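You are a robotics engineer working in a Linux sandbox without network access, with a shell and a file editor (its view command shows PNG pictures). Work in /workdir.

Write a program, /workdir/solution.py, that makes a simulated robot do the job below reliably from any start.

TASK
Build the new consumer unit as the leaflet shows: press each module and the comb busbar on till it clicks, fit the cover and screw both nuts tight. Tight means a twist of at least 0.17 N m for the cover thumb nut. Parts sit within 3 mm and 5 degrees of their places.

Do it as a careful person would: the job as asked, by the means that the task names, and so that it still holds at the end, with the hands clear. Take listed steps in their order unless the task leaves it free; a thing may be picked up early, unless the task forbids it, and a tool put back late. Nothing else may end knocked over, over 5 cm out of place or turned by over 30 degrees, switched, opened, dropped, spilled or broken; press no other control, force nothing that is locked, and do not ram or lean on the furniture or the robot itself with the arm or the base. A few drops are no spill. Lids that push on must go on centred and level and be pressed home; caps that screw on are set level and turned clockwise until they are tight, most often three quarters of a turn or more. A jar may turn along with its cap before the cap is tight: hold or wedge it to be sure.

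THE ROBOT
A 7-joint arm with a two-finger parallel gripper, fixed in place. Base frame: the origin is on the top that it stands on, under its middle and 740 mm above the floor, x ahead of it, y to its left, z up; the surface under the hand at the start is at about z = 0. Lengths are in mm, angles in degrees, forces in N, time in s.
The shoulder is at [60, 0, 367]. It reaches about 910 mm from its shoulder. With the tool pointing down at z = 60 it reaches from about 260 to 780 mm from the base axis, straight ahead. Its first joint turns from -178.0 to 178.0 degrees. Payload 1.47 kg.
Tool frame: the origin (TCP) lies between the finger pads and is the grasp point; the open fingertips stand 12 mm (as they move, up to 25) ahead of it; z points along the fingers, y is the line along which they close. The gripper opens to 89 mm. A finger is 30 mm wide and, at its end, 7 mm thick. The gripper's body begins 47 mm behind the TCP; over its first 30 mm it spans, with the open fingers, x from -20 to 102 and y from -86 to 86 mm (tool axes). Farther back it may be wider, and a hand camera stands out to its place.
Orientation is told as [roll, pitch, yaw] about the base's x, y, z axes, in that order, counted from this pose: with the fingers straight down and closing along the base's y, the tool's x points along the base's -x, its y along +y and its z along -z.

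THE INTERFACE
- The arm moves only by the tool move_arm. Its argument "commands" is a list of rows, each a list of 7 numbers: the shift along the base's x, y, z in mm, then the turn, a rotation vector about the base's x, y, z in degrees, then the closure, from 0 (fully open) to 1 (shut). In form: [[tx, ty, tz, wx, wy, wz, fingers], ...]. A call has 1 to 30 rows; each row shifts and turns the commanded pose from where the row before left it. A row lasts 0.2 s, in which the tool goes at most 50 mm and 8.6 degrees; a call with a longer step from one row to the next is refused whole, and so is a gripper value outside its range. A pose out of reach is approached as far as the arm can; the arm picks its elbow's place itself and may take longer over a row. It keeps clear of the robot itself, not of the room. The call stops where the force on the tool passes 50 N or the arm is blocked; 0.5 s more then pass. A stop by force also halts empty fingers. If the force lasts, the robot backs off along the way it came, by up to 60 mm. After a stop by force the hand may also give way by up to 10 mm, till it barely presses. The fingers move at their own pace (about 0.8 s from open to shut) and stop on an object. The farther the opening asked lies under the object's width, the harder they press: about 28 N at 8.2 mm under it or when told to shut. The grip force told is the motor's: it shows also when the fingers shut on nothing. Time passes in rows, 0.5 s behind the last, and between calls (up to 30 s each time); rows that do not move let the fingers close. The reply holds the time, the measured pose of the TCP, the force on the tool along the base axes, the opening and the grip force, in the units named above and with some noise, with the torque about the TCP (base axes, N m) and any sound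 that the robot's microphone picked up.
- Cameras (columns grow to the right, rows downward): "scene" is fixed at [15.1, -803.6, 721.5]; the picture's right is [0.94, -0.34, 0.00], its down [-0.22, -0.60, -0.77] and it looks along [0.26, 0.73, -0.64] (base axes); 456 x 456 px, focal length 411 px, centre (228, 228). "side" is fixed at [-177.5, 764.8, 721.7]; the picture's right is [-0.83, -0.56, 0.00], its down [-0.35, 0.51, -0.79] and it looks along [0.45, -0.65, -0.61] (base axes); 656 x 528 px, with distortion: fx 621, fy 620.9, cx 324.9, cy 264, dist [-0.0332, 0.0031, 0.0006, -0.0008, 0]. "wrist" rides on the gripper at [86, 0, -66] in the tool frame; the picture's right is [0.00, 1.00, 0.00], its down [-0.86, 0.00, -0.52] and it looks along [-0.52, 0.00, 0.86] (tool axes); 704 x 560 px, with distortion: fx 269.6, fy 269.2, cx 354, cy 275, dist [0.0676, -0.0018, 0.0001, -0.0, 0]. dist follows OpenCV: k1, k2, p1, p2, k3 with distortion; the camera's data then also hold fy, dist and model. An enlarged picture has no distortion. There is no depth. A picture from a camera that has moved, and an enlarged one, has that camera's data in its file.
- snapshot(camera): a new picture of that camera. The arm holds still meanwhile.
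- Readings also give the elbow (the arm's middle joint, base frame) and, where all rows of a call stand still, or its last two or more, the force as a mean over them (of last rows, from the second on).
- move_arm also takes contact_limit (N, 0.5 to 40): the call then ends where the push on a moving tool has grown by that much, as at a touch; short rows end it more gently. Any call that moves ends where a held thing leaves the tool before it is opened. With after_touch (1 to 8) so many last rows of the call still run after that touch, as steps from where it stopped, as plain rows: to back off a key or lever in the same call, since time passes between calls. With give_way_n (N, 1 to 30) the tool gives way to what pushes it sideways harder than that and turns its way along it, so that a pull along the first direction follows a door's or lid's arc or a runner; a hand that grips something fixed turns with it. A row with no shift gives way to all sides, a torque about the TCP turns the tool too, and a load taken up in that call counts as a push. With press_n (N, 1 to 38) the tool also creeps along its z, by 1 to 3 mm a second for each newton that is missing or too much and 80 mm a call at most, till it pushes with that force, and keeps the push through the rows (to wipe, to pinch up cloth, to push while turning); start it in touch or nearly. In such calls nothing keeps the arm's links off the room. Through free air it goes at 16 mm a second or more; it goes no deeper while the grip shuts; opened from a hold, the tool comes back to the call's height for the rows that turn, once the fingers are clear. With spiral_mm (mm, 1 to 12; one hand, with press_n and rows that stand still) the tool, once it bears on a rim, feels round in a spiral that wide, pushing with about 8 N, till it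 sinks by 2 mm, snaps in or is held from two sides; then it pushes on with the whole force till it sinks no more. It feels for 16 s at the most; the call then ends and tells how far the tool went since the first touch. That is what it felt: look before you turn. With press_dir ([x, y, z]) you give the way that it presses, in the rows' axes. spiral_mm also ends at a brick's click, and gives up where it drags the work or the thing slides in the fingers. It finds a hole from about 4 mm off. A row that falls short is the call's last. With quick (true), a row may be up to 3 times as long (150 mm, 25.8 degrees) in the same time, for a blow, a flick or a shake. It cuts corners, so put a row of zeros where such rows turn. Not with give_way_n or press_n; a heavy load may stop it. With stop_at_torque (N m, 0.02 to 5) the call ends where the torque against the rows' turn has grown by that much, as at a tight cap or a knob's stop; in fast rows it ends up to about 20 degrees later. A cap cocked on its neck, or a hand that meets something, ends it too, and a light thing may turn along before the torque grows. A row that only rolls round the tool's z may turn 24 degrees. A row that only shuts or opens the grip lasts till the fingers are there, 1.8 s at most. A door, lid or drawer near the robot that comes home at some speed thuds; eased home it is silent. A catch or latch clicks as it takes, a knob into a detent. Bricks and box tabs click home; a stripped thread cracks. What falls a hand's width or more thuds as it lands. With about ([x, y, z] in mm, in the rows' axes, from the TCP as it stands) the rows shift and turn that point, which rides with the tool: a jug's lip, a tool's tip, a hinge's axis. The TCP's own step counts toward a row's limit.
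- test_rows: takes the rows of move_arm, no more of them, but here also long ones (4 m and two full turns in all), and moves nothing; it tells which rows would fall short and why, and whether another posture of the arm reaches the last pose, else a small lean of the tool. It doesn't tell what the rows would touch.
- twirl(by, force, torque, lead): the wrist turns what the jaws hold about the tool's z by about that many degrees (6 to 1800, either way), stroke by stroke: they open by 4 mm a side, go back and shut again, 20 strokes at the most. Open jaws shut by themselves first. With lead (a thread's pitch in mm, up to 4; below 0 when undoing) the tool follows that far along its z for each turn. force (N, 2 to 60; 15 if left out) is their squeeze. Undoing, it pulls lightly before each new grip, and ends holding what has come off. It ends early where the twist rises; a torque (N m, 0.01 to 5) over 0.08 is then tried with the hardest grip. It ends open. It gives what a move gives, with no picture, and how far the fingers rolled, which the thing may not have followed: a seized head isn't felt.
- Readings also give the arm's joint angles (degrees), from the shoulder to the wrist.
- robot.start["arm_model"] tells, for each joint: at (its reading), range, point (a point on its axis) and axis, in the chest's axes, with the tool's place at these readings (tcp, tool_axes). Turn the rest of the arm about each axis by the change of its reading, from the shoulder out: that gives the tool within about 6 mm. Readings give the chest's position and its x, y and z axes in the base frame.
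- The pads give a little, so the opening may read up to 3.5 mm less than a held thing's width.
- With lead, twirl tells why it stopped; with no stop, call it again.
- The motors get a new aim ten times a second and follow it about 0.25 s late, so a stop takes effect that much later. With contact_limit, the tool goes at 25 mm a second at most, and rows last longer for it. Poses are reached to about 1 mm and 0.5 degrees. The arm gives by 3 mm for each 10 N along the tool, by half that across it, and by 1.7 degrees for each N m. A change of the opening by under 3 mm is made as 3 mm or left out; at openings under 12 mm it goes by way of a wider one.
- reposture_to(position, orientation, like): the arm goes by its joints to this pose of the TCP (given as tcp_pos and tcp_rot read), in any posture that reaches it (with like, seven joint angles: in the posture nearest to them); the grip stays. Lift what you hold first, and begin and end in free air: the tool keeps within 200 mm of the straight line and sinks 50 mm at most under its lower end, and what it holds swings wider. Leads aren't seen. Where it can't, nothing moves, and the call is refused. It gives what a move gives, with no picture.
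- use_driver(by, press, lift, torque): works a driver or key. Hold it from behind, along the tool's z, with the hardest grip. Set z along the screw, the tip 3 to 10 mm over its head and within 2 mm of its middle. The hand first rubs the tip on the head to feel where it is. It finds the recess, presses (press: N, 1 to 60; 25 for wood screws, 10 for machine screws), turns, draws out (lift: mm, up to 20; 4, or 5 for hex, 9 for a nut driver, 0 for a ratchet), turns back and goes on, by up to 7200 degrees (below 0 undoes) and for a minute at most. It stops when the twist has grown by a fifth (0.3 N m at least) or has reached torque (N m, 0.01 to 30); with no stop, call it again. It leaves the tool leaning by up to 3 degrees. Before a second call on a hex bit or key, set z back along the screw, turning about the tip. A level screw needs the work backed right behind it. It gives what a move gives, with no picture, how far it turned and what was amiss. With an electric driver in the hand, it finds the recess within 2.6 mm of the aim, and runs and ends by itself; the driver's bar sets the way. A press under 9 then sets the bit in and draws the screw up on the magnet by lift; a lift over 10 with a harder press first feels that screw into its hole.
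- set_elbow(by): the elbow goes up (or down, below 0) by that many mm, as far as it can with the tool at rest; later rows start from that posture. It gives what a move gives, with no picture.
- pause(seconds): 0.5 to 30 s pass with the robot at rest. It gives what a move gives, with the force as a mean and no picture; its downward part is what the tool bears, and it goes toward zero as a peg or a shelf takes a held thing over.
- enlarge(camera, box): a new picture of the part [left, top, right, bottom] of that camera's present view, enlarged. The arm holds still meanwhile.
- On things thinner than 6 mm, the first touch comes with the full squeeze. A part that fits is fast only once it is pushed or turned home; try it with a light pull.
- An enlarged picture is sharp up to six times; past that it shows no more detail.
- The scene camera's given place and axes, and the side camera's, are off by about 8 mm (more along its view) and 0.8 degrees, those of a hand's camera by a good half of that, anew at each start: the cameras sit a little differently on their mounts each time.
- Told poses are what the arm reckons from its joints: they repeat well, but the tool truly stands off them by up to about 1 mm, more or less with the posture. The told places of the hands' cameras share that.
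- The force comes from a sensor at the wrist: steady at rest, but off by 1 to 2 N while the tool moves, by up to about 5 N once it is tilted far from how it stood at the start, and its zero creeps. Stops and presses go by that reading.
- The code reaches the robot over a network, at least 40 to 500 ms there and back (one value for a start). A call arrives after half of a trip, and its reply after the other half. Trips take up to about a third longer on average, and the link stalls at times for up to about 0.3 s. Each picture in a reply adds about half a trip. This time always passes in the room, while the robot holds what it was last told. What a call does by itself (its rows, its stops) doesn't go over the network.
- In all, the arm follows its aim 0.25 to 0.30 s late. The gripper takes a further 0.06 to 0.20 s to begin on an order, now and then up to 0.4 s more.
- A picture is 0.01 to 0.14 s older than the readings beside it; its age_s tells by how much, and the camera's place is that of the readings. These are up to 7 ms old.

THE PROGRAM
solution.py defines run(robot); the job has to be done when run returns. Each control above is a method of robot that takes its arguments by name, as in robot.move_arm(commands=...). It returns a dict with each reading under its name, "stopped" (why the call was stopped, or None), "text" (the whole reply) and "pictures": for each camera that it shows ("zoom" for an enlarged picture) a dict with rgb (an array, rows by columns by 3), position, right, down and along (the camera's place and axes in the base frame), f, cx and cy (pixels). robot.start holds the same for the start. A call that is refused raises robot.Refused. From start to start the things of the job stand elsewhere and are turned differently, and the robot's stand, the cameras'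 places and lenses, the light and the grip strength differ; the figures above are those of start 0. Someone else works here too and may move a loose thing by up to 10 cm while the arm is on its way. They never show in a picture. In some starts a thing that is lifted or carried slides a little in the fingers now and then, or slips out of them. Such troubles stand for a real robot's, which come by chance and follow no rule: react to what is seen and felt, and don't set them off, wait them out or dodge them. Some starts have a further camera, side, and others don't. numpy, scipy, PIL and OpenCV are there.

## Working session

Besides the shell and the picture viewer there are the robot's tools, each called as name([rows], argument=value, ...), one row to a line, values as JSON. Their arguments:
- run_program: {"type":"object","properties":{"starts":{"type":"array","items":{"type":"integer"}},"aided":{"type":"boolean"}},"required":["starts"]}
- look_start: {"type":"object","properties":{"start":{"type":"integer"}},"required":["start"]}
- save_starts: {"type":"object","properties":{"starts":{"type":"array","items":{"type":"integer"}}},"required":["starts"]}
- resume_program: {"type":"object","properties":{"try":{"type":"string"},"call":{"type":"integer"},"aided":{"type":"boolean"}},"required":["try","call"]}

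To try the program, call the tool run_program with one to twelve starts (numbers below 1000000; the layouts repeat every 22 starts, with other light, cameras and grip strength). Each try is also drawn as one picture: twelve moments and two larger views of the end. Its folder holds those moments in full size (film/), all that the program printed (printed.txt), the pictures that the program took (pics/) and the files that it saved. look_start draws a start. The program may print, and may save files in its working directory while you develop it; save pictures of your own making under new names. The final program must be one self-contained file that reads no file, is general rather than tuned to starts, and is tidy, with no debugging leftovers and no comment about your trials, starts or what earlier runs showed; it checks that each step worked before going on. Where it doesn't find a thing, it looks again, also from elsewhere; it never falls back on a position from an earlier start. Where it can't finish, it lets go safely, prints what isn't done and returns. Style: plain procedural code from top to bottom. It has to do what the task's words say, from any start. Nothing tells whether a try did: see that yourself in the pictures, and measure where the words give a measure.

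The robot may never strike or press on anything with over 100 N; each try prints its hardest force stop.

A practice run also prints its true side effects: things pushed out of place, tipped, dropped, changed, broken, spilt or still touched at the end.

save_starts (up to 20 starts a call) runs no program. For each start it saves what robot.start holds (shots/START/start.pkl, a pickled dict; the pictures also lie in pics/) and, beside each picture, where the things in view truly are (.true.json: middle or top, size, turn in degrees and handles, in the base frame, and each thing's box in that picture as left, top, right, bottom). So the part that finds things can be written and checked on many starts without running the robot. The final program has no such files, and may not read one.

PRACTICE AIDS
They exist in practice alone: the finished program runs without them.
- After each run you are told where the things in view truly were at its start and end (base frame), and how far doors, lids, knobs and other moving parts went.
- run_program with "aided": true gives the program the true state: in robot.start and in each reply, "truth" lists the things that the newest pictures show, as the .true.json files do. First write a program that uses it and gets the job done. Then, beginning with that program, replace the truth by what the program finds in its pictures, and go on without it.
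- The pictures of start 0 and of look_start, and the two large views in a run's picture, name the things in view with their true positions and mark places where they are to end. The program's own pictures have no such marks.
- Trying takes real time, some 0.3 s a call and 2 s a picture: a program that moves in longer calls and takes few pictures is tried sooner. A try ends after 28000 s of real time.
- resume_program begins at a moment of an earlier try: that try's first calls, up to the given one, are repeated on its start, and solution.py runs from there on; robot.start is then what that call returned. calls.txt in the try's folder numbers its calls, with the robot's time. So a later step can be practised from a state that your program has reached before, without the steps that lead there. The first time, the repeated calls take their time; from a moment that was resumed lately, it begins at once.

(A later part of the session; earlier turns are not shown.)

```bash
cd /workdir && cat src/c_vision.py src/f_motion.py src/g_steps.py
```

```text
# ---------------------------------------------------------------- pictures and edge fitting

def cast(shape, origin, rays):
    """Where rays first meet a shape: distance (inf for a miss) and row."""
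    rays = np.where(np.abs(rays) < 1e-9, 1e-9, rays)[:, None]
    a, b = (shape[:, :3] - origin) / rays, (shape[:, 3:6] - origin) / rays
    near, far = np.minimum(a, b), np.maximum(a, b)
    for i in np.flatnonzero(shape[:, 7]):
        centre, radius = (shape[i, :2] + shape[i, 3:5]) / 2 - origin[:2], (shape[i, 3] - shape[i, 0]) / 2
        flat = rays[:, 0, :2]
        square = (flat ** 2).sum(1)
        middle = flat @ centre / square
        spread = middle ** 2 - (centre @ centre - radius ** 2) / square
        root = np.sqrt(np.abs(spread)) * np.sign(spread)
        near[:, i, :2], far[:, i, :2] = (middle - root)[:, None], (middle + root)[:, None]
    near, far = near.max(2), far.min(2)
    near[(near >= far) | (near < 0)] = np.inf
    return near.min(1), near.argmin(1)


def trace(things, origin, rays):
    """Distance, paint and index of the first thing on each ray; wood and -1 where there is none."""
    depth, paint, owner = np.full(len(rays), np.inf), np.zeros(len(rays), int), np.full(len(rays), -1)
    for k, thing in enumerate(things):
        shape, T = thing['shape'], thing['pose']
        low, high = shape[:, :3].min(0), shape[:, 3:6].max(0)
        centre = apply(T, (low + high) / 2) - origin
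        close = np.flatnonzero(centre @ centre - (rays @ centre) ** 2 < ((high - low) ** 2).sum() / 4)
        if len(close):
            d, row = cast(shape, apply(inv(T), origin), rays[close] @ T[:3, :3])
            hit = d < depth[close]
            depth[close[hit]], paint[close[hit]], owner[close[hit]] = d[hit], shape[row[hit], 6], k
    return depth, paint, owner


def project(K, camera, points):
    local = (points - camera[:3, 3]) @ camera[:3, :3]
    return local[..., :2] / np.maximum(local[..., 2:], 1e-3) * K[[0, 1], [0, 1]] + K[:2, 2]


def outline(shape, eye, step):
    """Points along a shape's edges with their directions; eye sets the cylinders' flanks."""
    points, tangents = [], []

    def line(a, b):
        length = np.linalg.norm(b - a)
        if length > 1.5:
            n = int(np.clip(length / step, 2, 30))
            points.append(a + (b - a) * ((np.arange(n) + 0.8) / (n + 0.6))[:, None])
            tangents.append(np.tile((b - a) / length, (n, 1)))

    for entry in shape:
        ends = entry[:6].reshape(2, 3)
        faces = [(0, 1) if size > 0.5 else (1,) for size in ends[1] - ends[0]]
        if entry[7]:
            centre, radius = ends.mean(0)[:2], (ends[1, 0] - ends[0, 0]) / 2
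            angles = np.linspace(0, 2 * np.pi, max(10, int(6 * radius / step)), endpoint=False)
            c, s = np.cos(angles), np.sin(angles)
            for z in ends[faces[2], 2]:
                points.append(np.c_[centre[0] + radius * c, centre[1] + radius * s, 0 * c + z])
                tangents.append(np.c_[-s, c, 0 * c])
            away = eye[:2] - centre
            if np.linalg.norm(away) > radius:
                for sign in (-1, 1):
                    angle = np.arctan2(away[1], away[0]) + sign * np.arccos(radius / np.linalg.norm(away))
                    flank = centre + radius * np.array([np.cos(angle), np.sin(angle)])
                    line(np.r_[flank, ends[0, 2]], np.r_[flank, ends[1, 2]])
            continue
        for axis in range(3):
            for corner in itertools.product(*[(0,) if k == axis else faces[k] for k in range(3)]):
                a = ends[corner, [0, 1, 2]]
                b = a.copy()
                b[axis] = ends[1, axis]
                line(a, b)
    return np.vstack(points), np.vstack(tangents)


def visible_edges(view, camera, shape, T, others, step):
    """The model's edge points that show in a view, with the change of colour expected across each."""
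    eye = camera[:3, 3]
    local, tangent = outline(shape, apply(inv(T), eye), step)
    points, tangent = apply(T, local), tangent @ T[:3, :3].T
    uv = project(view['K'], camera, points)
    height, width = view['image'].shape[:2]
    across = np.cross(unit(points - eye), tangent)
    keep = ((uv > 4).all(1) & (uv < (width - 5, height - 5)).all(1) & (np.linalg.norm(across, axis=1) > 0.25))
    local, points, tangent, across = local[keep], points[keep], tangent[keep], unit(across[keep])
    distance = np.linalg.norm(points - eye, axis=1)
    aside = np.maximum(0.3, 0.8 * distance / view['K'][0, 0])[:, None] * across
    things = [{'shape': shape, 'pose': T}] + others
    (d0, p0, o0), (d1, p1, o1) = (trace(things, eye, unit(points + s * aside - eye)) for s in (-1, 1))
    slack = 1 + 6 * np.linalg.norm(aside, axis=1)
    keep = (p0 != p1) & (np.abs(np.minimum(d0, d1) - distance) < slack) & (np.where(d0 < d1, o0, o1) == 0)
    change = RGB[p1] - RGB[p0]
    change -= 0.75 * change.mean(1, keepdims=True)
    # Shadows on wood are as dark as slate, so there only the change of hue counts.
    by_hue, wood = (np.minimum(p0, p1) <= PAINT['pine']) & (np.maximum(p0, p1) == PAINT['slate']), unit(RGB[PAINT['wood']] * state['white'])
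    change[by_hue] -= np.outer(change[by_hue] @ wood, wood)
    return local[keep], tangent[keep] @ T[:3, :3], unit(change[keep])


def match_edges(view, camera, T, edges, reach):
    """Search across each edge point for the expected change of colour, up to reach mm either way.

    Gives each point's pixel normal, the offset found along it in pixels, and that find's strength.
    """
    K, (local, tangent, change) = view['K'], edges
    points = apply(T, local)
    uv = project(K, camera, points)
    along = unit(project(K, camera, points + 0.1 * tangent @ T[:3, :3].T) - uv)
    normal = np.c_[-along[:, 1], along[:, 0]]
    pixel = np.linalg.norm(points - camera[:3, 3], axis=1) / K[0, 0]
    stride = np.maximum(0.5, reach / pixel / 10)
    offsets = stride[:, None] * np.arange(-12, 13)
    profile = 0
    for slide in (-1.5, 0, 1.5):
        at = ((uv + slide * along)[:, None] + offsets[..., None] * normal[:, None]).astype(np.float32)
        colours = cv2.remap(view['image'], at[..., 0], at[..., 1], cv2.INTER_LINEAR, borderMode=cv2.BORDER_REPLICATE)
        profile = profile + (colours * change[:, None]).sum(2) / 3
    slope = profile[:, 3:-1] - profile[:, 1:-3] + 0.5 * (profile[:, 4:] - profile[:, :-4])
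    best = 1 + np.argmax((slope * np.exp(-0.5 * (np.arange(-10, 11) / 8) ** 2))[:, 1:-1], 1)
    every = np.arange(len(best))
    for _ in range(2):
        best = np.clip(best + np.argmax([slope[every, best + k] for k in (-1, 0, 1)], 0) - 1, 1, 19)
    a, b, c = (slope[every, best + k] for k in (-1, 0, 1))
    fraction = np.clip(0.5 * (a - c) / np.minimum(a - 2 * b + c, -1e-6), -1, 1)
    return normal, (best - 10 + fraction) * stride, np.where((b >= a) & (b >= c), b, 0), pixel


def camera_of(view):
    return view['told'] @ state['mount']


def fit(thing, views, others, slack, reaches, axes=np.eye(3), mount_slack=(1e-4, 1e-4)):
    """Move a thing onto its edges in the views. Gives its pose, the share of edges found, and the camera's mount.

    slack: how far it may shift along and turn about the given axes. mount_slack frees the camera's mount as well.
    """
    shape, start, centre = thing['shape'], thing['pose'], middle(thing)
    step = max(2.0, size_of(thing) / 50)
    prior = np.diag(np.r_[slack, np.repeat(mount_slack, 3), np.full(3 * len(views), 0.3)] ** -2.0)
    x, edges = np.zeros(len(prior)), {}
    for n, reach in enumerate(list(reaches) + [reaches[-1]]):
        T = pose(rot(*axes @ x[3:6]), centre + axes @ x[:3]) @ shift(*-centre) @ start
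        mount = state['mount'] @ pose(rot(*x[9:12]), x[6:9])
        H, g, found = prior.copy(), -prior @ x, [np.zeros(1)]
        for i, view in enumerate(views):
            camera = shift(*x[12 + 3 * i:15 + 3 * i]) @ view['told'] @ mount
            if n % 3 == 0:
                edges[i] = visible_edges(view, camera, shape, T, others + view['hand'], step)
            if not len(edges[i][0]):
                continue
            normal, offset, strength, pixel = match_edges(view, camera, T, edges[i], reach)
            points = apply(T, edges[i][0])
            local = apply(inv(camera), points)
            seen = np.c_[normal, -(normal * local[:, :2]).sum(1) / local[:, 2]] / unit(local)[:, 2:]
            across = seen @ camera[:3, :3].T
            J = np.zeros((len(points), len(x)))
            J[:, :3], J[:, 3:6] = across @ axes, np.radians(np.cross(points - centre, across)) @ axes
            J[:, 6:9], J[:, 9:12], J[:, 12 + 3 * i:15 + 3 * i] = -seen, -np.radians(np.cross(local, seen)), -across
            error, noise = offset * pixel, 0.4 + 0.5 * pixel
            weight = np.clip((strength - 3) / 20, 0, 1) / (1 + (error / (0.3 * (reach + pixel))) ** 2) / noise ** 2
            H += J.T @ (J * weight[:, None])
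            g += J.T @ (weight * error)
            found.append((strength > 5) & (np.abs(error) < noise))
        x += np.linalg.solve(H, g)
    return T, np.concatenate(found).mean(), mount


# ---------------------------------------------------------------- moving and looking

def note(reply):
    """Keep a reply's readings; a held part rides with the tool."""
    state['tool'] = pose(Rotation.from_euler('xyz', reply['tcp_rot'], degrees=True).as_matrix(), reply['tcp_pos']) @ DOWN
    state['joints'], state['gap'] = np.array(reply['joint angles']), reply['finger_gap']
    state['heard'] += ' '.join(line for line in reply['text'].splitlines() if line.startswith('heard'))
    if state['held']:
        state['held']['pose'] = state['tool'] @ state['held']['in_hand']
    return reply


def glide(robot, T, speed=150, rest=0, **options):
    """Move the tool straight to the pose T."""
    offset, twist = T[:3, 3] - state['tool'][:3, 3], rotvec(T[:3, :3] @ state['tool'][:3, :3].T)
    count = min(30 - rest, 1 + int(max(np.linalg.norm(offset) / (0.2 * speed), np.linalg.norm(twist) / 6)))
    rows = [[*offset / count, *twist / count, state['closure']]] * count + [[0] * 6 + [state['closure']]] * rest
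    return note(robot.move_arm(commands=np.array(rows).tolist(), **options))


def settle(robot, T, tolerance=0.45):
    """Close in on the pose T. The joints move in small jerks, so a small error is only half corrected at a time."""
    for _ in range(4):
        distance, angle = apart(T, state['tool'])
        if distance < tolerance and angle < tolerance:
            break
        share, now = (1 if max(distance, angle) > 1.5 else 0.5), state['tool']
        step = pose(rot(*share * rotvec(T[:3, :3] @ now[:3, :3].T)) @ now[:3, :3], now[:3, 3] + share * (T - now)[:3, 3])
        glide(robot, step, 60, rest=1)


def set_gap(robot, gap):
    state['closure'] = float(np.clip(1 - gap / 88.7, 0, 1))
    return note(robot.move_arm(commands=[[0] * 6 + [state['closure']]] * 3))


def check_hold():
    """Raise if the part that should be in the hand has left it."""
    if state['held'] and state['gap'] < state['held']['width'] - 5:
        state['held'] = None
        raise RuntimeError('it slipped out of the fingers')


def lift(robot, height):
    """Raise the hand, and what it holds, straight up to a height."""
    low = lowest(hand_shape(state['gap']), state['tool'])
    if state['held']:
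        low = min(low, lowest(state['held']['solid'], state['held']['pose']))
    glide(robot, shift(z=max(0, height - low)) @ state['tool'], 80, rest=2)


def swing(robot, joints):
    """Go to a posture by the joints, in pieces short enough to keep to the straight way between the postures."""
    ahead = list(np.linspace(state['joints'], joints, 2 + int(span(state['joints'], joints) / 70)))
    while len(ahead) > 1:
        T = arm(ahead[1][None])[0][0]
        angles = Rotation.from_matrix((T @ DOWN)[:3, :3]).as_euler('xyz', degrees=True)
        try:
            reply = note(robot.reposture_to(position=T[:3, 3].tolist(), orientation=angles.tolist(), like=ahead[1].tolist()))
        except robot.Refused:
            if span(*ahead[:2]) > 6:
                ahead.insert(1, np.mean(ahead[:2], 0))
                continue
            reply = glide(robot, T)
        check_hold()
        if apart(T, state['tool'])[0] > 15:
            raise RuntimeError(f"the arm stopped on its way ({reply['stopped']})")
        ahead.pop(0)


def travel(robot, joints):
    for posture in route(state['joints'], joints, state['gap'], state['held']):
        swing(robot, posture)


def look(robot, points=None):
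    """An enlarged picture from the hand camera that holds the given points, or the middle of its view."""
    size, frame = np.array([704, 560]), np.array([[140, 40], [630, 432]])
    if points is not None:
        uv = project(state['lens'], state['tool'] @ CAMERA_ON_TOOL @ state['mount'], points).clip(0, size)
        half = size / 2 * np.clip(((np.ptp(uv, axis=0) + 16) / size).max(), 0.18, 1)
        frame = ((uv.min(0) + uv.max(0)) / 2).clip(half, size - half) + [-half, half]
    picture = robot.enlarge(camera='wrist', box=frame.round().astype(int).ravel().tolist())['pictures']['zoom']
    axes = Rotation.from_matrix(np.c_[picture['right'], picture['down'], picture['along']]).as_matrix()
    told = pose(axes, picture['position'] - state['camera_offset'])
    hand = {'shape': hand_shape(state['gap'])[:-2], 'pose': told @ inv(CAMERA_ON_TOOL)}
    return {'image': cv2.GaussianBlur(picture['rgb'].astype(np.float32), (0, 0), 0.8), 'K': lens_of(picture),
            'told': told, 'hand': [hand], 'likeness': {}}


def lens_of(picture):
    return np.array([[picture['f'], 0, picture['cx'] - 0.5], [0, picture.get('fy', picture['f']), picture['cy'] - 0.5], [0, 0, 1]])


def around(thing, margin):
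    """The corners of a thing's box, widened on the level by a margin."""
    points = apply(thing['pose'], corners(bounds(thing['shape']).reshape(1, 6)))
    return (points[:, None] + margin * np.array([[1, 0, 0], [-1, 0, 0], [0, 1, 0], [0, -1, 0]])).reshape(-1, 3)


def survey(robot, radius):
    """Pictures of the whole bench, from a ring high above it."""
    cameras = np.array([shift(x=JOINT_POINTS[0, 0]) @ turn(z=bearing) @ shift(radius, 0, 500) @ turn(x=180) for bearing in range(-120, 91, 30)])
    stops, costs = postures(cameras @ inv(CAMERA_ON_TOOL))
    views = []
    for joints in stops[np.isfinite(costs)][::-1 if state['tool'][1, 3] > 0 else 1]:
        travel(robot, joints)
        views.append(look(robot))
    return views


# ---------------------------------------------------------------- getting to know the bench

def begin(robot):
    things.clear()
    things.update(make_parts())
    add_fixture('pedestal', [box((-215, 141), (-130, 219), (70, 101), 'slate'), disc(0, 0, 110, (0, 70), 'slate'),
                          disc(-90, 180, 45, (101, 1200), 'slate')])
    add_fixture('column', [disc(60, 0, 65, (101, 430), 'white')])
    prepare_parts()
    state.update(held=None, heard='', built=['unit'], shunned=[], closure=0.0,
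                 mount=np.eye(4), height_slack=10, bench=np.array([[0, 0, -1e3]]))
    note(robot.start)
    picture = robot.start['pictures']['wrist']
    state['lens'] = lens_of(picture)
    state['camera_offset'] = picture['position'] - (state['tool'] @ CAMERA_ON_TOOL)[:3, 3]


def same_way(thing, T, model):
    """The blanking module looks alike both ways round: of its two poses, take the one that is like the model pose."""
    if thing['name'] == BLANK and model is not None and T[:3, 1] @ model[:3, 1] < 0:
        return T @ turn(z=180)
    return T


def find(thing, views, least, centre=(250, 0), radius=900, fallen=False):
    """Search the views for a thing around a place, and keep its pose if it shows. A fallen one may lie on top of others."""
    known = obstacles(thing) if thing['name'] == 'block' else scenery(thing)
    cell = (3 if radius > 400 else 2) * (2 if size_of(thing) > 200 else 1)
    sure, T = search(thing, make_map(views, known, centre, radius, cell), known)
    log('find', thing, T, sure)
    if fallen and sure < PLAIN:
        score, other = search(thing, make_map(views, [], centre, radius, cell), known, fallen)
        log('fallen', thing, other, score)
        sure, T = (score, other) if score > sure + 0.08 else (sure, T)
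    if sure > least:
        thing['pose'] = same_way(thing, T, thing['pose'])
        if in_block(thing, T):
            things['block']['pose'] = T @ shift(z=-8)
    return sure > least


def find_large_things(views):
    pixels = np.vstack([view['image'][:400:4, ::4].reshape(-1, 3) for view in views])
    state['white'] = np.median(pixels[pixels.min(1) > np.percentile(pixels.min(1), 91)], 0)
    state['bench'] = find_bench(make_map(views, scenery(), (250, 0), 950, 6))
    large = [things[name] for name in ('unit', 'leaflet', 'cover')]
    for thing in large:
        thing['pose'] = None
    for thing in large:
        find(thing, views, SURE / 3)


def mark_stands():
    """Modules that stand in a row do so in a slotted stand, which is in the hand's way as well."""
    loose = [things[name] for name in MODULES if name not in state['built']]
    upright = [module for module in loose if module['pose'] is not None and module['pose'][2, 2] > 0.9]
    while upright:
        T = upright[0]['pose'] @ shift(z=-upright[0]['pose'][2, 3])
        places = apply(inv(T), [module['pose'][:3, 3] for module in upright])
        in_row = (np.abs(places[:, 0]) < 165) & (np.abs(places[:, 1]) < 8 + 0.1 * np.abs(places[:, 0]))
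        if in_row.sum() > 1:
            row = places[in_row][np.argsort(places[in_row, 0])]
            frame = T @ shift(*row[0, :2]) @ turn(z=np.degrees(np.arctan2(*(row[-1] - row[0])[1::-1])))
            add_fixture(f'stand {len(things)}', [box((-24, np.ptp(row[:, 0]) + 24), 51, (0, 22), 'pine')], frame, False)
            for module in itertools.compress(upright, in_row):
                module['pose'] = same_way(module, module['pose'], T)
        upright = [module for module, taken in zip(upright, in_row) if not taken]


def take_stock(views):
    """Search views of the whole bench for everything that is still loose."""
    for thing in things.values():
        if 'rests' in thing and thing['name'] not in state['built'] + ['block']:
            find(thing, views, 0.7 * SURE)
    mark_stands()


def calibrate(robot):
    """Find the unit's exact pose and the camera's true place on the hand, from pictures all round it. Gives whether they fit."""
    base, views = things['unit'], []
    for joints in viewpoints(base, 6):
        travel(robot, joints)
        views.append(look(robot, around(base, 15)))
    find(base, views, 0, middle(base), 400)
    for yaws in ((0, 180), (0, 180), (0,), (0,)):
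        trials = [dict(base, pose=shift(*base['pose'][:2, 3]) @ turn(z=heading(base['pose']) + yaw)) for yaw in yaws]
        reaches = (14, 12, 10, 8, 6, 5, 4, 3, 2, 2, 1.5, 1, 1)
        fits = [fit(trial, views, scenery(base), (10, 10, 0.5, 0.1, 0.1, 3), reaches, mount_slack=(6, 0.7)) for trial in trials]
        base['pose'], edges, state['mount'] = max(fits, key=lambda found: found[1])
        log('calibration', [round(float(f[1]), 2) for f in fits], state['mount'][:3, 3], rotvec(state['mount'][:3, :3]), base['pose'][:3, 3], heading(base['pose']))
    state.update({'height_slack': 0.1} if edges > 0.55 else {'mount': np.eye(4)})
    return edges > 0.55


def mark_wall():
    """Keep out of what lies beyond the bench's back edge."""
    T, steps = things['unit']['pose'], np.arange(300, 900, 10)
    on_bench = bench_margin(apply(T, steps[:, None] * [0, 1, 0])) > 0
    back = steps[on_bench].max(initial=400)
    log('wall', back)
    add_fixture('wall', [box(1500, (back, back + 80), (0, 1500))], T, False)


def explore(robot):
    """Find everything on the bench; look again from elsewhere while the unit can't be made out."""
    lift(robot, 400)
    for radius in (440, 330, 520):
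        views = survey(robot, radius)
        find_large_things(views)
        if things['unit']['pose'] is not None and calibrate(robot):
            break
    else:
        raise RuntimeError("the unit's base can't be made out")
    take_stock(views)
    mark_wall()
    if things['block']['pose'] is None:
        find(things['block'], views, 0.5)
```

```bash
cd /workdir && cat src/e_plan.py
```

```text
# ---------------------------------------------------------------- the arm and its paths

JOINT_POINTS = np.array([[60, 0, 367], [60, 0, 367], [60, 0, 660], [112.5, 0, 660],
                         [35, 0, 1002.5], [35, 0, 1002.5], [-41, 0, 1099.5]])
JOINT_LIMITS = np.array([[-171, -112, -171, 1, -173, -91, -169], [171, 114, 171, 179.5, 173, 174, 169]])
# The wrist as usual, flipped either way, and flipped with the elbow aside, which reaches nearest to the robot.
SEEDS = np.array([[0, 5, 0, 115, 0, 60, 0], [0, 5, 0, 115, 140, -60, 0], [0, 5, 0, 115, -140, -60, 0],
                  [-60, 17, 65, 150, 145, -35, 0], [60, 17, -65, 150, -145, -35, 0]])
TOOL_AT_ZERO = pose(rot(z=180), (-41, 0, 1249.3))
CAMERA_ON_TOOL = pose(rot(z=90) @ rot(x=-31.13), (86.41, 0, -66.13))
DOWN = turn(y=180)
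TRAVEL_HEIGHT = 120


def arm(joints):
    """Tool poses, joint points and joint axes for rows of joint angles."""
    T, points, axes = np.tile(np.eye(4), (len(joints), 1, 1)), [], []
    for i, point in enumerate(JOINT_POINTS):
        axis = np.eye(3)[2 - i % 2]
        points.append(T[:, :3, :3] @ point + T[:, :3, 3])
        axes.append(T[:, :3, :3] @ axis)
        T[:, :3, :3] = T[:, :3, :3] @ Rotation.from_rotvec(joints[:, i, None] * axis, degrees=True).as_matrix()
        T[:, :3, 3] = points[-1] - T[:, :3, :3] @ point
    return T @ TOOL_AT_ZERO, np.stack(points, 1), np.stack(axes, 1)


def solve(tools, seeds):
    """Joint angles that reach the tool poses, and what each posture costs; inf if it fails. The elbow leans aside as in the seeds."""
    joints, ease = np.array(seeds, float), np.ones((len(seeds), 7))
    lean = np.sin(np.radians(joints[:, 1:3])).prod(1)
    ease[:, 2] = 0.05 + 4 * np.abs(lean)
    for _ in range(35):
        T, points, axes = arm(joints)
        sin, cos = np.sin(np.radians(joints[:, 1:3])), np.cos(np.radians(joints[:, 1:3]))
        twist = Rotation.from_matrix(tools[:, :3, :3] @ T[:, :3, :3].transpose(0, 2, 1)).as_rotvec()
        error = np.c_[tools[:, :3, 3] - T[:, :3, 3], 200 * twist, 100 * (lean - sin.prod(1))]
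        leaning = np.pad(100 * cos * sin[:, ::-1], ((0, 0), (1, 4)))[..., None]
        J = np.concatenate([np.cross(axes, T[:, None, :3, 3] - points), 200 * axes, leaning], 2) * ease[..., None]
        step = np.degrees(J @ np.linalg.solve(J.transpose(0, 2, 1) @ J + 50 * np.eye(7), error[..., None]))[..., 0] * ease
        joints += step * np.minimum(1, 25 / np.abs(step).max(1, keepdims=True).clip(1e-9))
        joints[:, :6], joints[:, 6] = joints[:, :6].clip(*JOINT_LIMITS[:, :6]), (joints[:, 6] + 180) % 360 - 180
    off_column = np.linalg.norm(points[:, 4, :2] - JOINT_POINTS[0, :2], axis=1) - 150
    margin = np.c_[np.minimum(joints - JOINT_LIMITS[0], JOINT_LIMITS[1] - joints), off_column / 2].clip(-1)
    cost = (joints[:, 4] / 110) ** 2 + np.exp(-margin / 8).sum(1) + np.exp(-np.abs(joints[:, 5]) / 10) + 4 * np.abs(lean)
    return joints, np.where((np.linalg.norm(error[:, :6], axis=1) < 0.5) & (margin.min(1) >= 0), cost, np.inf)


def postures(tools):
    """The best elbow-up posture for each tool pose, and its cost. Postures that have led to trouble cost more."""
    wrist = tools[:, :3, 3] - 240 * tools[:, :3, 2] - JOINT_POINTS[0]
    facing = np.degrees(np.arctan2(wrist[:, 1], wrist[:, 0]))[:, None] * np.eye(7)[0]
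    joints, cost = solve(np.tile(tools, (len(SEEDS), 1, 1)), (facing + SEEDS[:, None]).reshape(-1, 7))
    cost += sum(0.8 * np.exp(-(span(joints, tried['posture']) / 20) ** 2) for tried in state['shunned'])
    best = cost.reshape(len(SEEDS), -1).argmin(0) * len(tools) + np.arange(len(tools))
    return joints[best], cost[best]


def lowest(shape, poses):
    return (poses[..., 2, :3] @ corners(shape).T).min(-1) + poses[..., 2, 3]


def link_gaps(joints):
    """How far the forearm and the wrist's housings keep off everything in these postures."""
    _, points, axes = arm(joints)
    centres = [points[:, 3] + share * (points[:, 4] - points[:, 3]) for share in (0, 0.35, 0.7)]
    centres += [points[:, 5] + side * axes[:, 5] for side in (-30, 30)] + [points[:, 6] - back * axes[:, 6] for back in (50, 100)]
    gaps = clearance(box(45, 45, 45)[None], [shift(*point) for point in np.vstack(centres)], obstacles(things['column']))
    return np.minimum(gaps.reshape(len(centres), -1), np.array(centres)[:, :, 2] - 45).min(0)


def span(a, b):
    """How far apart two postures are; the joints near the hand count for less."""
    return np.abs((b - a) * (1, 1, 1, 1, 0.6, 0.6, 0.3)).max(-1)


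def route(start, goal, gap, part=None):
    """Postures that lead from one posture to another, above the bench's things and around the tall ones."""
    bodies = [(hand_shape(gap), np.eye(4))] + ([(part['solid'], part['in_hand'])] if part else [])

    def gaps(joints):
        tools = arm(joints)[0]
        heights = np.min([lowest(shape, tools @ T) for shape, T in bodies], 0) - TRAVEL_HEIGHT + 35
        rooms = np.min([clearance(shape, tools @ T, obstacles(part)) for shape, T in bodies], 0)
        return np.c_[heights, rooms, link_gaps(joints) + 8]

    def clear(a, b):
        joints = np.linspace(a, b, int(span(a, b) / 2.5) + 2)
        near_ends = [end - 3 + 0.1 * np.abs(joints - q).max(1, keepdims=True) for end, q in zip(ends, (start, goal))]
        return (gaps(joints) > np.minimum(*near_ends).clip(None, 20)).all()

    ends, random = gaps(np.array([start, goal])), np.random.default_rng()
    trees, path = [[[start]], [[goal]]], [start, goal] if clear(start, goal) else None
    for n in range(800):
        if path:
            break
        stray = min(2, 0.3 + n / 80) * random.normal((0, -5, 0, 0, 0, 0, 0), (15, 15, 0, 18, 20, 20, 30))
        aim = (start + random.random(7) * (goal - start) + stray).clip(*JOINT_LIMITS)
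        branch = min(trees[n % 2], key=lambda way: span(way[-1], aim))
        tip = branch[-1] + (aim - branch[-1]) * min(1, 30 / span(branch[-1], aim))
        if clear(branch[-1], tip):
            trees[n % 2].append(branch + [tip])
            rest = min(trees[1 - n % 2], key=lambda way: span(way[-1], tip))
            if clear(tip, rest[-1]):
                path = (branch + [tip] + rest[::-1])[::1 - 2 * (n % 2)]
    if path is None:
        raise RuntimeError('there is no clear way for the arm')
    stops = [0]
    while stops[-1] < len(path) - 1:
        stops.append(next(k for k in range(len(path) - 1, stops[-1], -1) if k == stops[-1] + 1 or clear(path[stops[-1]], path[k])))
    return [path[k] for k in stops[1:]]


# ---------------------------------------------------------------- grips and carries

def make_grips(part, zones, sideways):
    """The ways to grip a part. A zone is the box between the pads, the axis along which they close, and its turn.

    Each grip has the tool's pose in the part's frame, the width gripped, and a cost that falls with the area held.
    """
    tools, widths, costs = [], [], []
    for zone, axis, frame in zones:
        ends, across = zone[:6].reshape(2, 3), np.eye(3)[axis]
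        width = np.ptp(ends[:, axis])
        patch = np.array(list(itertools.product(*[[0] if k == axis else np.linspace(-0.46, 0.46, 12) for k in range(3)])))
        patch = apply(frame, ends.mean(0) + patch * np.ptp(ends, axis=0))
        first = np.array([0, 0, -1.0] if axis < 2 else [1.0, 0, 0])
        base = frame @ pose(np.c_[np.cross(across, first), across, first], ends.mean(0))
        for flip, lean, depth, aside in itertools.product((0, 180), range(0, 360, 15), (-4, -1.5, 1, 3, 5, 7.5, 12, 17), sideways):
            T = base @ turn(z=flip) @ turn(y=lean) @ shift(aside, 0, depth - fingertip(width))
            on_pad = apply(inv(T), patch) - (0, 0, fingertip(width))
            held = (np.abs(on_pad[:, 0]) < 14) & (on_pad[:, 2] < -0.5) & (on_pad[:, 2] > -35)
            area = held.mean() * np.prod(np.ptp(ends, axis=0)) / width
            if area > 45:
                lever = np.linalg.norm(patch[held].mean(0) - bounds(part['shape']).mean(0))
                tools.append(T)
                widths.append(width)
                costs.append(150 / area + abs(on_pad[held, 0].mean()) / 25 + lever / 60)
    grips = {'tool': np.array(tools), 'width': np.array(widths), 'cost': np.array(costs)}
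    free = np.zeros(len(tools), bool)
    for width in set(widths):
        some = grips['width'] == width
        free[some] = clearance(hand_shape(width + 4), grips['tool'][some], [dict(part, pose=np.eye(4))], 3.0) > 1.6
    return chosen_grips(grips, free)


def chosen_grips(grips, chosen):
    return {key: values[chosen] for key, values in grips.items()}


def prepare(part, seats, stages, zones, sideways, lean):
    """Give a part its seats in the unit's frame, the stops on the way down to them, and its grips.

    A part is seated with a grip on its first zone, in which the tool leans by the given angle at most.
    """
    part.update(seats=seats, stages=stages, grips=make_grips(part, zones, sideways), lean=lean, width=None,
                seating_width=np.ptp(zones[0][0][:6].reshape(2, 3)[:, zones[0][1]]))


def prepare_parts():
    for name, (x, ways, colour) in MODULES.items():
        half = 9 * ways - 0.2
        zones = [(box(half, 22.5, (47, 65.8)), 1, turn()), (box(half, 22.5, (25, 65.8)), 0, turn())]
        zones += [(box(half, (24 * s, 43 * s), (0, 45.9)), 2, turn()) for s in (-1, 1)]
        prepare(things[name], [shift(x, 0, 29.1)], [(2, 14), (0.2, 8)] if colour else [(2, 26), (0, 8)], zones, (-8.5, 0, 8.5), 8)
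    zones = [(box(7.8, (-15.6, 3.9), (13, 22.3)), 0, turn()), (box(7.8, (-24.4, 1.1), (7, 11)), 1, turn(x=-28.7)),
             (box(7.8, (-15.6, 5.75), (8.3, 12.7)), 1, turn())]
    prepare(things['busbar'], [shift(18, -34.9, 66.7)], [(0, 30), (0, 12)], zones, (-14, -10, -5, 0, 5, 10, 14), 20)
    prepare(things['cover'], [shift(z=25.8)], [(0, 45), (0, 18)], [(box(20, (38.1, 53.8), (67, 81.2)), 1, turn())], (0,), 50)
    for name, x in NUTS.items():
        zones = [(box(8, 12.5, (11, 20.2)), 1, turn(z=yaw)) for yaw in range(0, 180, 30)]
        prepare(things[name], [shift(x, 0, 92.4) @ turn(z=yaw) for yaw in range(0, 360, 30)], [(0, 30), (0, 14)], zones, (0,), 8)


def grip_costs(tools, widths, others):
    """What the tool poses cost for their lean, their tightness and being like earlier tries; inf where the hand doesn't fit."""
    costs = np.where(tools[:, 2, 2] < -0.2, (np.degrees(np.arccos(np.clip(-tools[:, 2, 2], -1, 1))) / 50) ** 2, np.inf)
    for T in (tried['tool'] for tried in state['shunned']):
        turned = 2 - tools[:, :3, 2] @ T[:3, 2] - np.abs(tools[:, :3, 1] @ T[:3, 1])
        costs += 0.8 * np.exp(-(np.linalg.norm(tools[:, :3, 3] - T[:3, 3], axis=1) / 40) ** 2 - turned / 0.1)
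    for width, slack in itertools.product(set(widths), (0, 8)):
        hand, some = hand_shape(width + slack), np.flatnonzero((widths == width) & np.isfinite(costs))
        height = lowest(hand, tools[some])
        costs[some] += np.where(height > 1.2, 0.5 / height.clip(1), np.inf)
        some = some[height > 1.2]
        room = clearance(hand, tools[some], others, 12.0)
        costs[some] += np.where(room > 1.2, 1.5 / room.clip(1), np.inf)
    return costs


def ways_out(T, joints, grip, width, part):
    """Paths from the tool pose T up to free air: a bare one for the open hand, with its gap, and a laden one."""
    resting, others = dict(part, pose=T @ inv(grip)), obstacles(part)
    outward = np.r_[T[:2, 3] - JOINT_POINTS[0, :2], 0]
    up, back = np.array([0, 0, 1.0]), -T[:3, 2]
    easy = up + 0.7 * unit(outward) * np.sign(450 - np.linalg.norm(outward))
    bends = [(20 * up, up), (20 * up, back), (20 * up, easy), (5 * up, back)]
    bends += [(rot(z=yaw) @ (25, 0, 8), easy) for yaw in range(0, 360, 45)]
    rise = TRAVEL_HEIGHT - min(lowest(hand_shape(width), T), lowest(part['solid'], resting['pose']))
    ways = {'posture': joints, 'tool': T}
    for corner, direction in bends:
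        if direction[2] < 0.4 or (corner[:2].any() and 'bare' not in ways):
            continue
        hover = corner + direction / direction[2] * max(rise - corner[2], 25)
        tools = np.array([shift(*step) @ T for step in np.vstack([np.linspace(0, corner, 3), np.linspace(corner, hover, 14)[1:]])])
        load = clearance(part['solid'], tools @ inv(grip), others, 3.0)
        laden = 'laden' not in ways and load.min() > min(1, load[0]) - 1.5 and clearance(hand_shape(width), tools, others, 3.0).min() > 1.2
        gaps = [gap for gap in (width + 20, width + 13, width + 8) if 'bare' not in ways and gap < 88
                and clearance(hand_shape(gap), tools, others, 9.0).min() > (1.2 if gap < width + 9 else 4)
                and clearance(hand_shape(gap), tools, [resting], 3.0).min() > 1 and lowest(hand_shape(gap), T) > 1]
        if gaps or laden:
            path, cost = solve(tools, np.tile(joints, (len(tools), 1)))
            smooth = np.abs(np.diff(path, axis=0)).max() < 15 and np.ptp(path[:, 4]) < 60
            if np.isfinite(cost).all() and smooth and link_gaps(path).min() > 12:
                way = {'corner': shift(*corner), 'hover': shift(*hover), 'joints': path[-1]}
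                ways.update({'bare': way, 'gap': gaps[0]} if gaps else {}, **{'laden': way} if laden else {})
        if 'bare' in ways and 'laden' in ways:
            return ways
    return None


def plan_carry(part, grips, targets):
    """Choose one of the grips and one of the target poses for a part, with the ways to take it and to set it down."""
    others, held = obstacles(part), state['held'] is part
    if not held and len(grips['tool']):
        grips = dict(grips, cost=grips['cost'] + grip_costs(part['pose'] @ grips['tool'], grips['width'], others))
        grips = chosen_grips(grips, np.isfinite(grips['cost']))
    if not len(grips['tool']) or not targets:
        return None
    starts, effort = (state['joints'][None], 0) if held else postures(part['pose'] @ grips['tool'])
    tools = (np.array([T for T, _ in targets])[:, None] @ grips['tool']).reshape(-1, 4, 4)
    target_of, grip_of = np.divmod(np.arange(len(tools)), len(grips['tool']))
    rough = (np.array([cost for _, cost in targets])[:, None] + grips['cost'] + effort).ravel()
    rank = rough + np.where(tools[:, 2, 2] < -0.2, 2 + 2 * tools[:, 2, 2], np.inf)
    order, picks = np.argsort(rank)[:min(6000, np.isfinite(rank).sum())], {}
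    for first in range(0, len(order), 300):
        batch = order[first:first + 300]
        total = rough[batch] + grip_costs(tools[batch], grips['width'][grip_of[batch]], others)
        batch, total = batch[np.isfinite(total)], total[np.isfinite(total)]
        if not len(batch):
            continue
        joints, effort = postures(tools[batch])
        total += effort + np.abs(joints - starts[grip_of[batch]]).max(1) / 400
        for k in np.argsort(total)[:min(40, np.isfinite(total).sum())]:
            i = grip_of[batch[k]]
            grip, width = grips['tool'][i], grips['width'][i]
            if i not in picks:
                picks[i] = held or ways_out(part['pose'] @ grip, starts[i], grip, width, part)
            place = picks[i] and ways_out(tools[batch[k]], joints[k], grip, width, part)
            if place:
                return {'grip': grip, 'width': width, 'pick': picks[i], 'place': place, 'target': targets[target_of[batch[k]]][0]}
    return None


def free_spots(part):
    """Places on the bench with room around them, within easy reach, and their costs; the best few."""
    points = np.stack(np.meshgrid(np.arange(-600, 700, 30), np.arange(-700, 700, 30), [0]), 3).reshape(-1, 3)
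    reach, size = np.linalg.norm(points[:, :2] - JOINT_POINTS[0, :2], axis=1), size_of(part) / 2
    keep = (reach > 290) & (reach < 600) & (bench_margin(points) > size + 40)
    points, reach = points[keep], reach[keep]
    room = clearance(box(1, 1, (0, 150))[None], [shift(*point) for point in points], obstacles(part), 300.0) - size
    costs = np.where(room > 15, 50 / room.clip(1, 90), np.inf) + 80 / (bench_margin(points) - size).clip(1, 200)
    costs += np.abs(reach - 440) / 300 + np.linalg.norm(points - middle(part), axis=1) / 600
    for tried in state['shunned']:
        costs += 0.8 * np.exp(-(np.linalg.norm(points[:, :2] - tried['tool'][:2, 3], axis=1) / 70) ** 2)
    spots = []
    while len(spots) < 4 and np.isfinite(costs).any():
        spots.append((points[costs.argmin()], costs.min()))
        costs[np.linalg.norm(points - spots[-1][0], axis=1) < 80] = np.inf
    return spots


def plan_aside(part, grips):
    """A carry that leaves a part on a free spot of the bench: upright if it can be, else with its top away from the robot."""
    spots = free_spots(part)
    for rest in sorted(part['rests'], key=lambda T: -round(T[2, 2], 1)):
        if lowest(part['shape'], rest) < 1:
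            targets = [(shift(*point) @ turn(z=yaw) @ rest, cost) for point, cost in spots for yaw in range(0, 360, 30)]
            plan = plan_carry(part, grips, [(T, cost - T[:2, 2] @ unit(T[:2, 3] - JOINT_POINTS[0, :2])) for T, cost in targets])
            if plan:
                return dict(plan, final=False)
    return None


def held_grip(part):
    return {'tool': inv(part['in_hand'])[None], 'width': np.array([part['width']]), 'cost': np.zeros(1)}


def plan_step(part):
    """The carry that takes a part to its seat; failing that, one that leaves it better placed on the bench."""
    grips = held_grip(part) if state['held'] is part else part['grips']
    seating = (grips['tool'][:, 2, 2] < -np.cos(np.radians(part['lean']))) & (grips['width'] == part['seating_width'])
    plan = plan_carry(part, chosen_grips(grips, seating), [(things['unit']['pose'] @ T, 0) for T in part['seats']])
    plan = dict(plan, final=True) if plan else plan_aside(part, grips)
    if plan is None:
        raise RuntimeError('there is no way to move it')
    return plan


def viewpoints(thing, count):
    """Postures that show a thing well from differing sides, in the order in which to visit them."""
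    centre, distance, tools = middle(thing), 220 + 0.3 * size_of(thing), []
    for yaw, slope, far in itertools.product(range(0, 360, 30), (0, 20, 40), (1, 1.3)):
        camera = turn(z=yaw) @ turn(x=180 - slope) @ shift(z=-distance * far)
        tools.append(shift(*centre) @ camera @ inv(CAMERA_ON_TOOL))
    tools, hand = np.array(tools), hand_shape(88)
    tools = tools[(lowest(hand, tools) > TRAVEL_HEIGHT) & (clearance(hand, tools, obstacles()) > 30)]
    joints, costs = postures(tools)
    eyes, marks = (tools @ CAMERA_ON_TOOL)[:, :3, 3], apply(thing['pose'], corners(np.r_[bounds(thing['shape']).ravel()][None]))
    marks = centre + 0.7 * (marks - centre)
    hidden = [np.mean(trace(scenery(thing), eye, unit(marks - eye))[0] < np.linalg.norm(marks - eye, axis=1) - 25) for eye in eyes]
    rays = unit(eyes - centre)
    costs += 4 * np.array(hidden) + np.linalg.norm(eyes - centre, axis=1) / distance + 2 * (1 - rays[:, 2])
    costs[(link_gaps(joints) < 20) | (joints[:, 3] > 170)] = np.inf
    chosen, last = [], state['joints']
    while len(chosen) < count and np.isfinite(costs).any():
        k = np.argmin(costs + np.abs(joints - last).max(1) / 300)
        chosen.append(joints[k])
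        last = joints[k]
        costs += 2 * np.exp(-(np.linalg.norm(rays - rays[k], axis=1) / 0.4) ** 2) + 0.7 * np.exp(-((joints[:, 6] - last[6]) / 50) ** 2)
    return chosen
```

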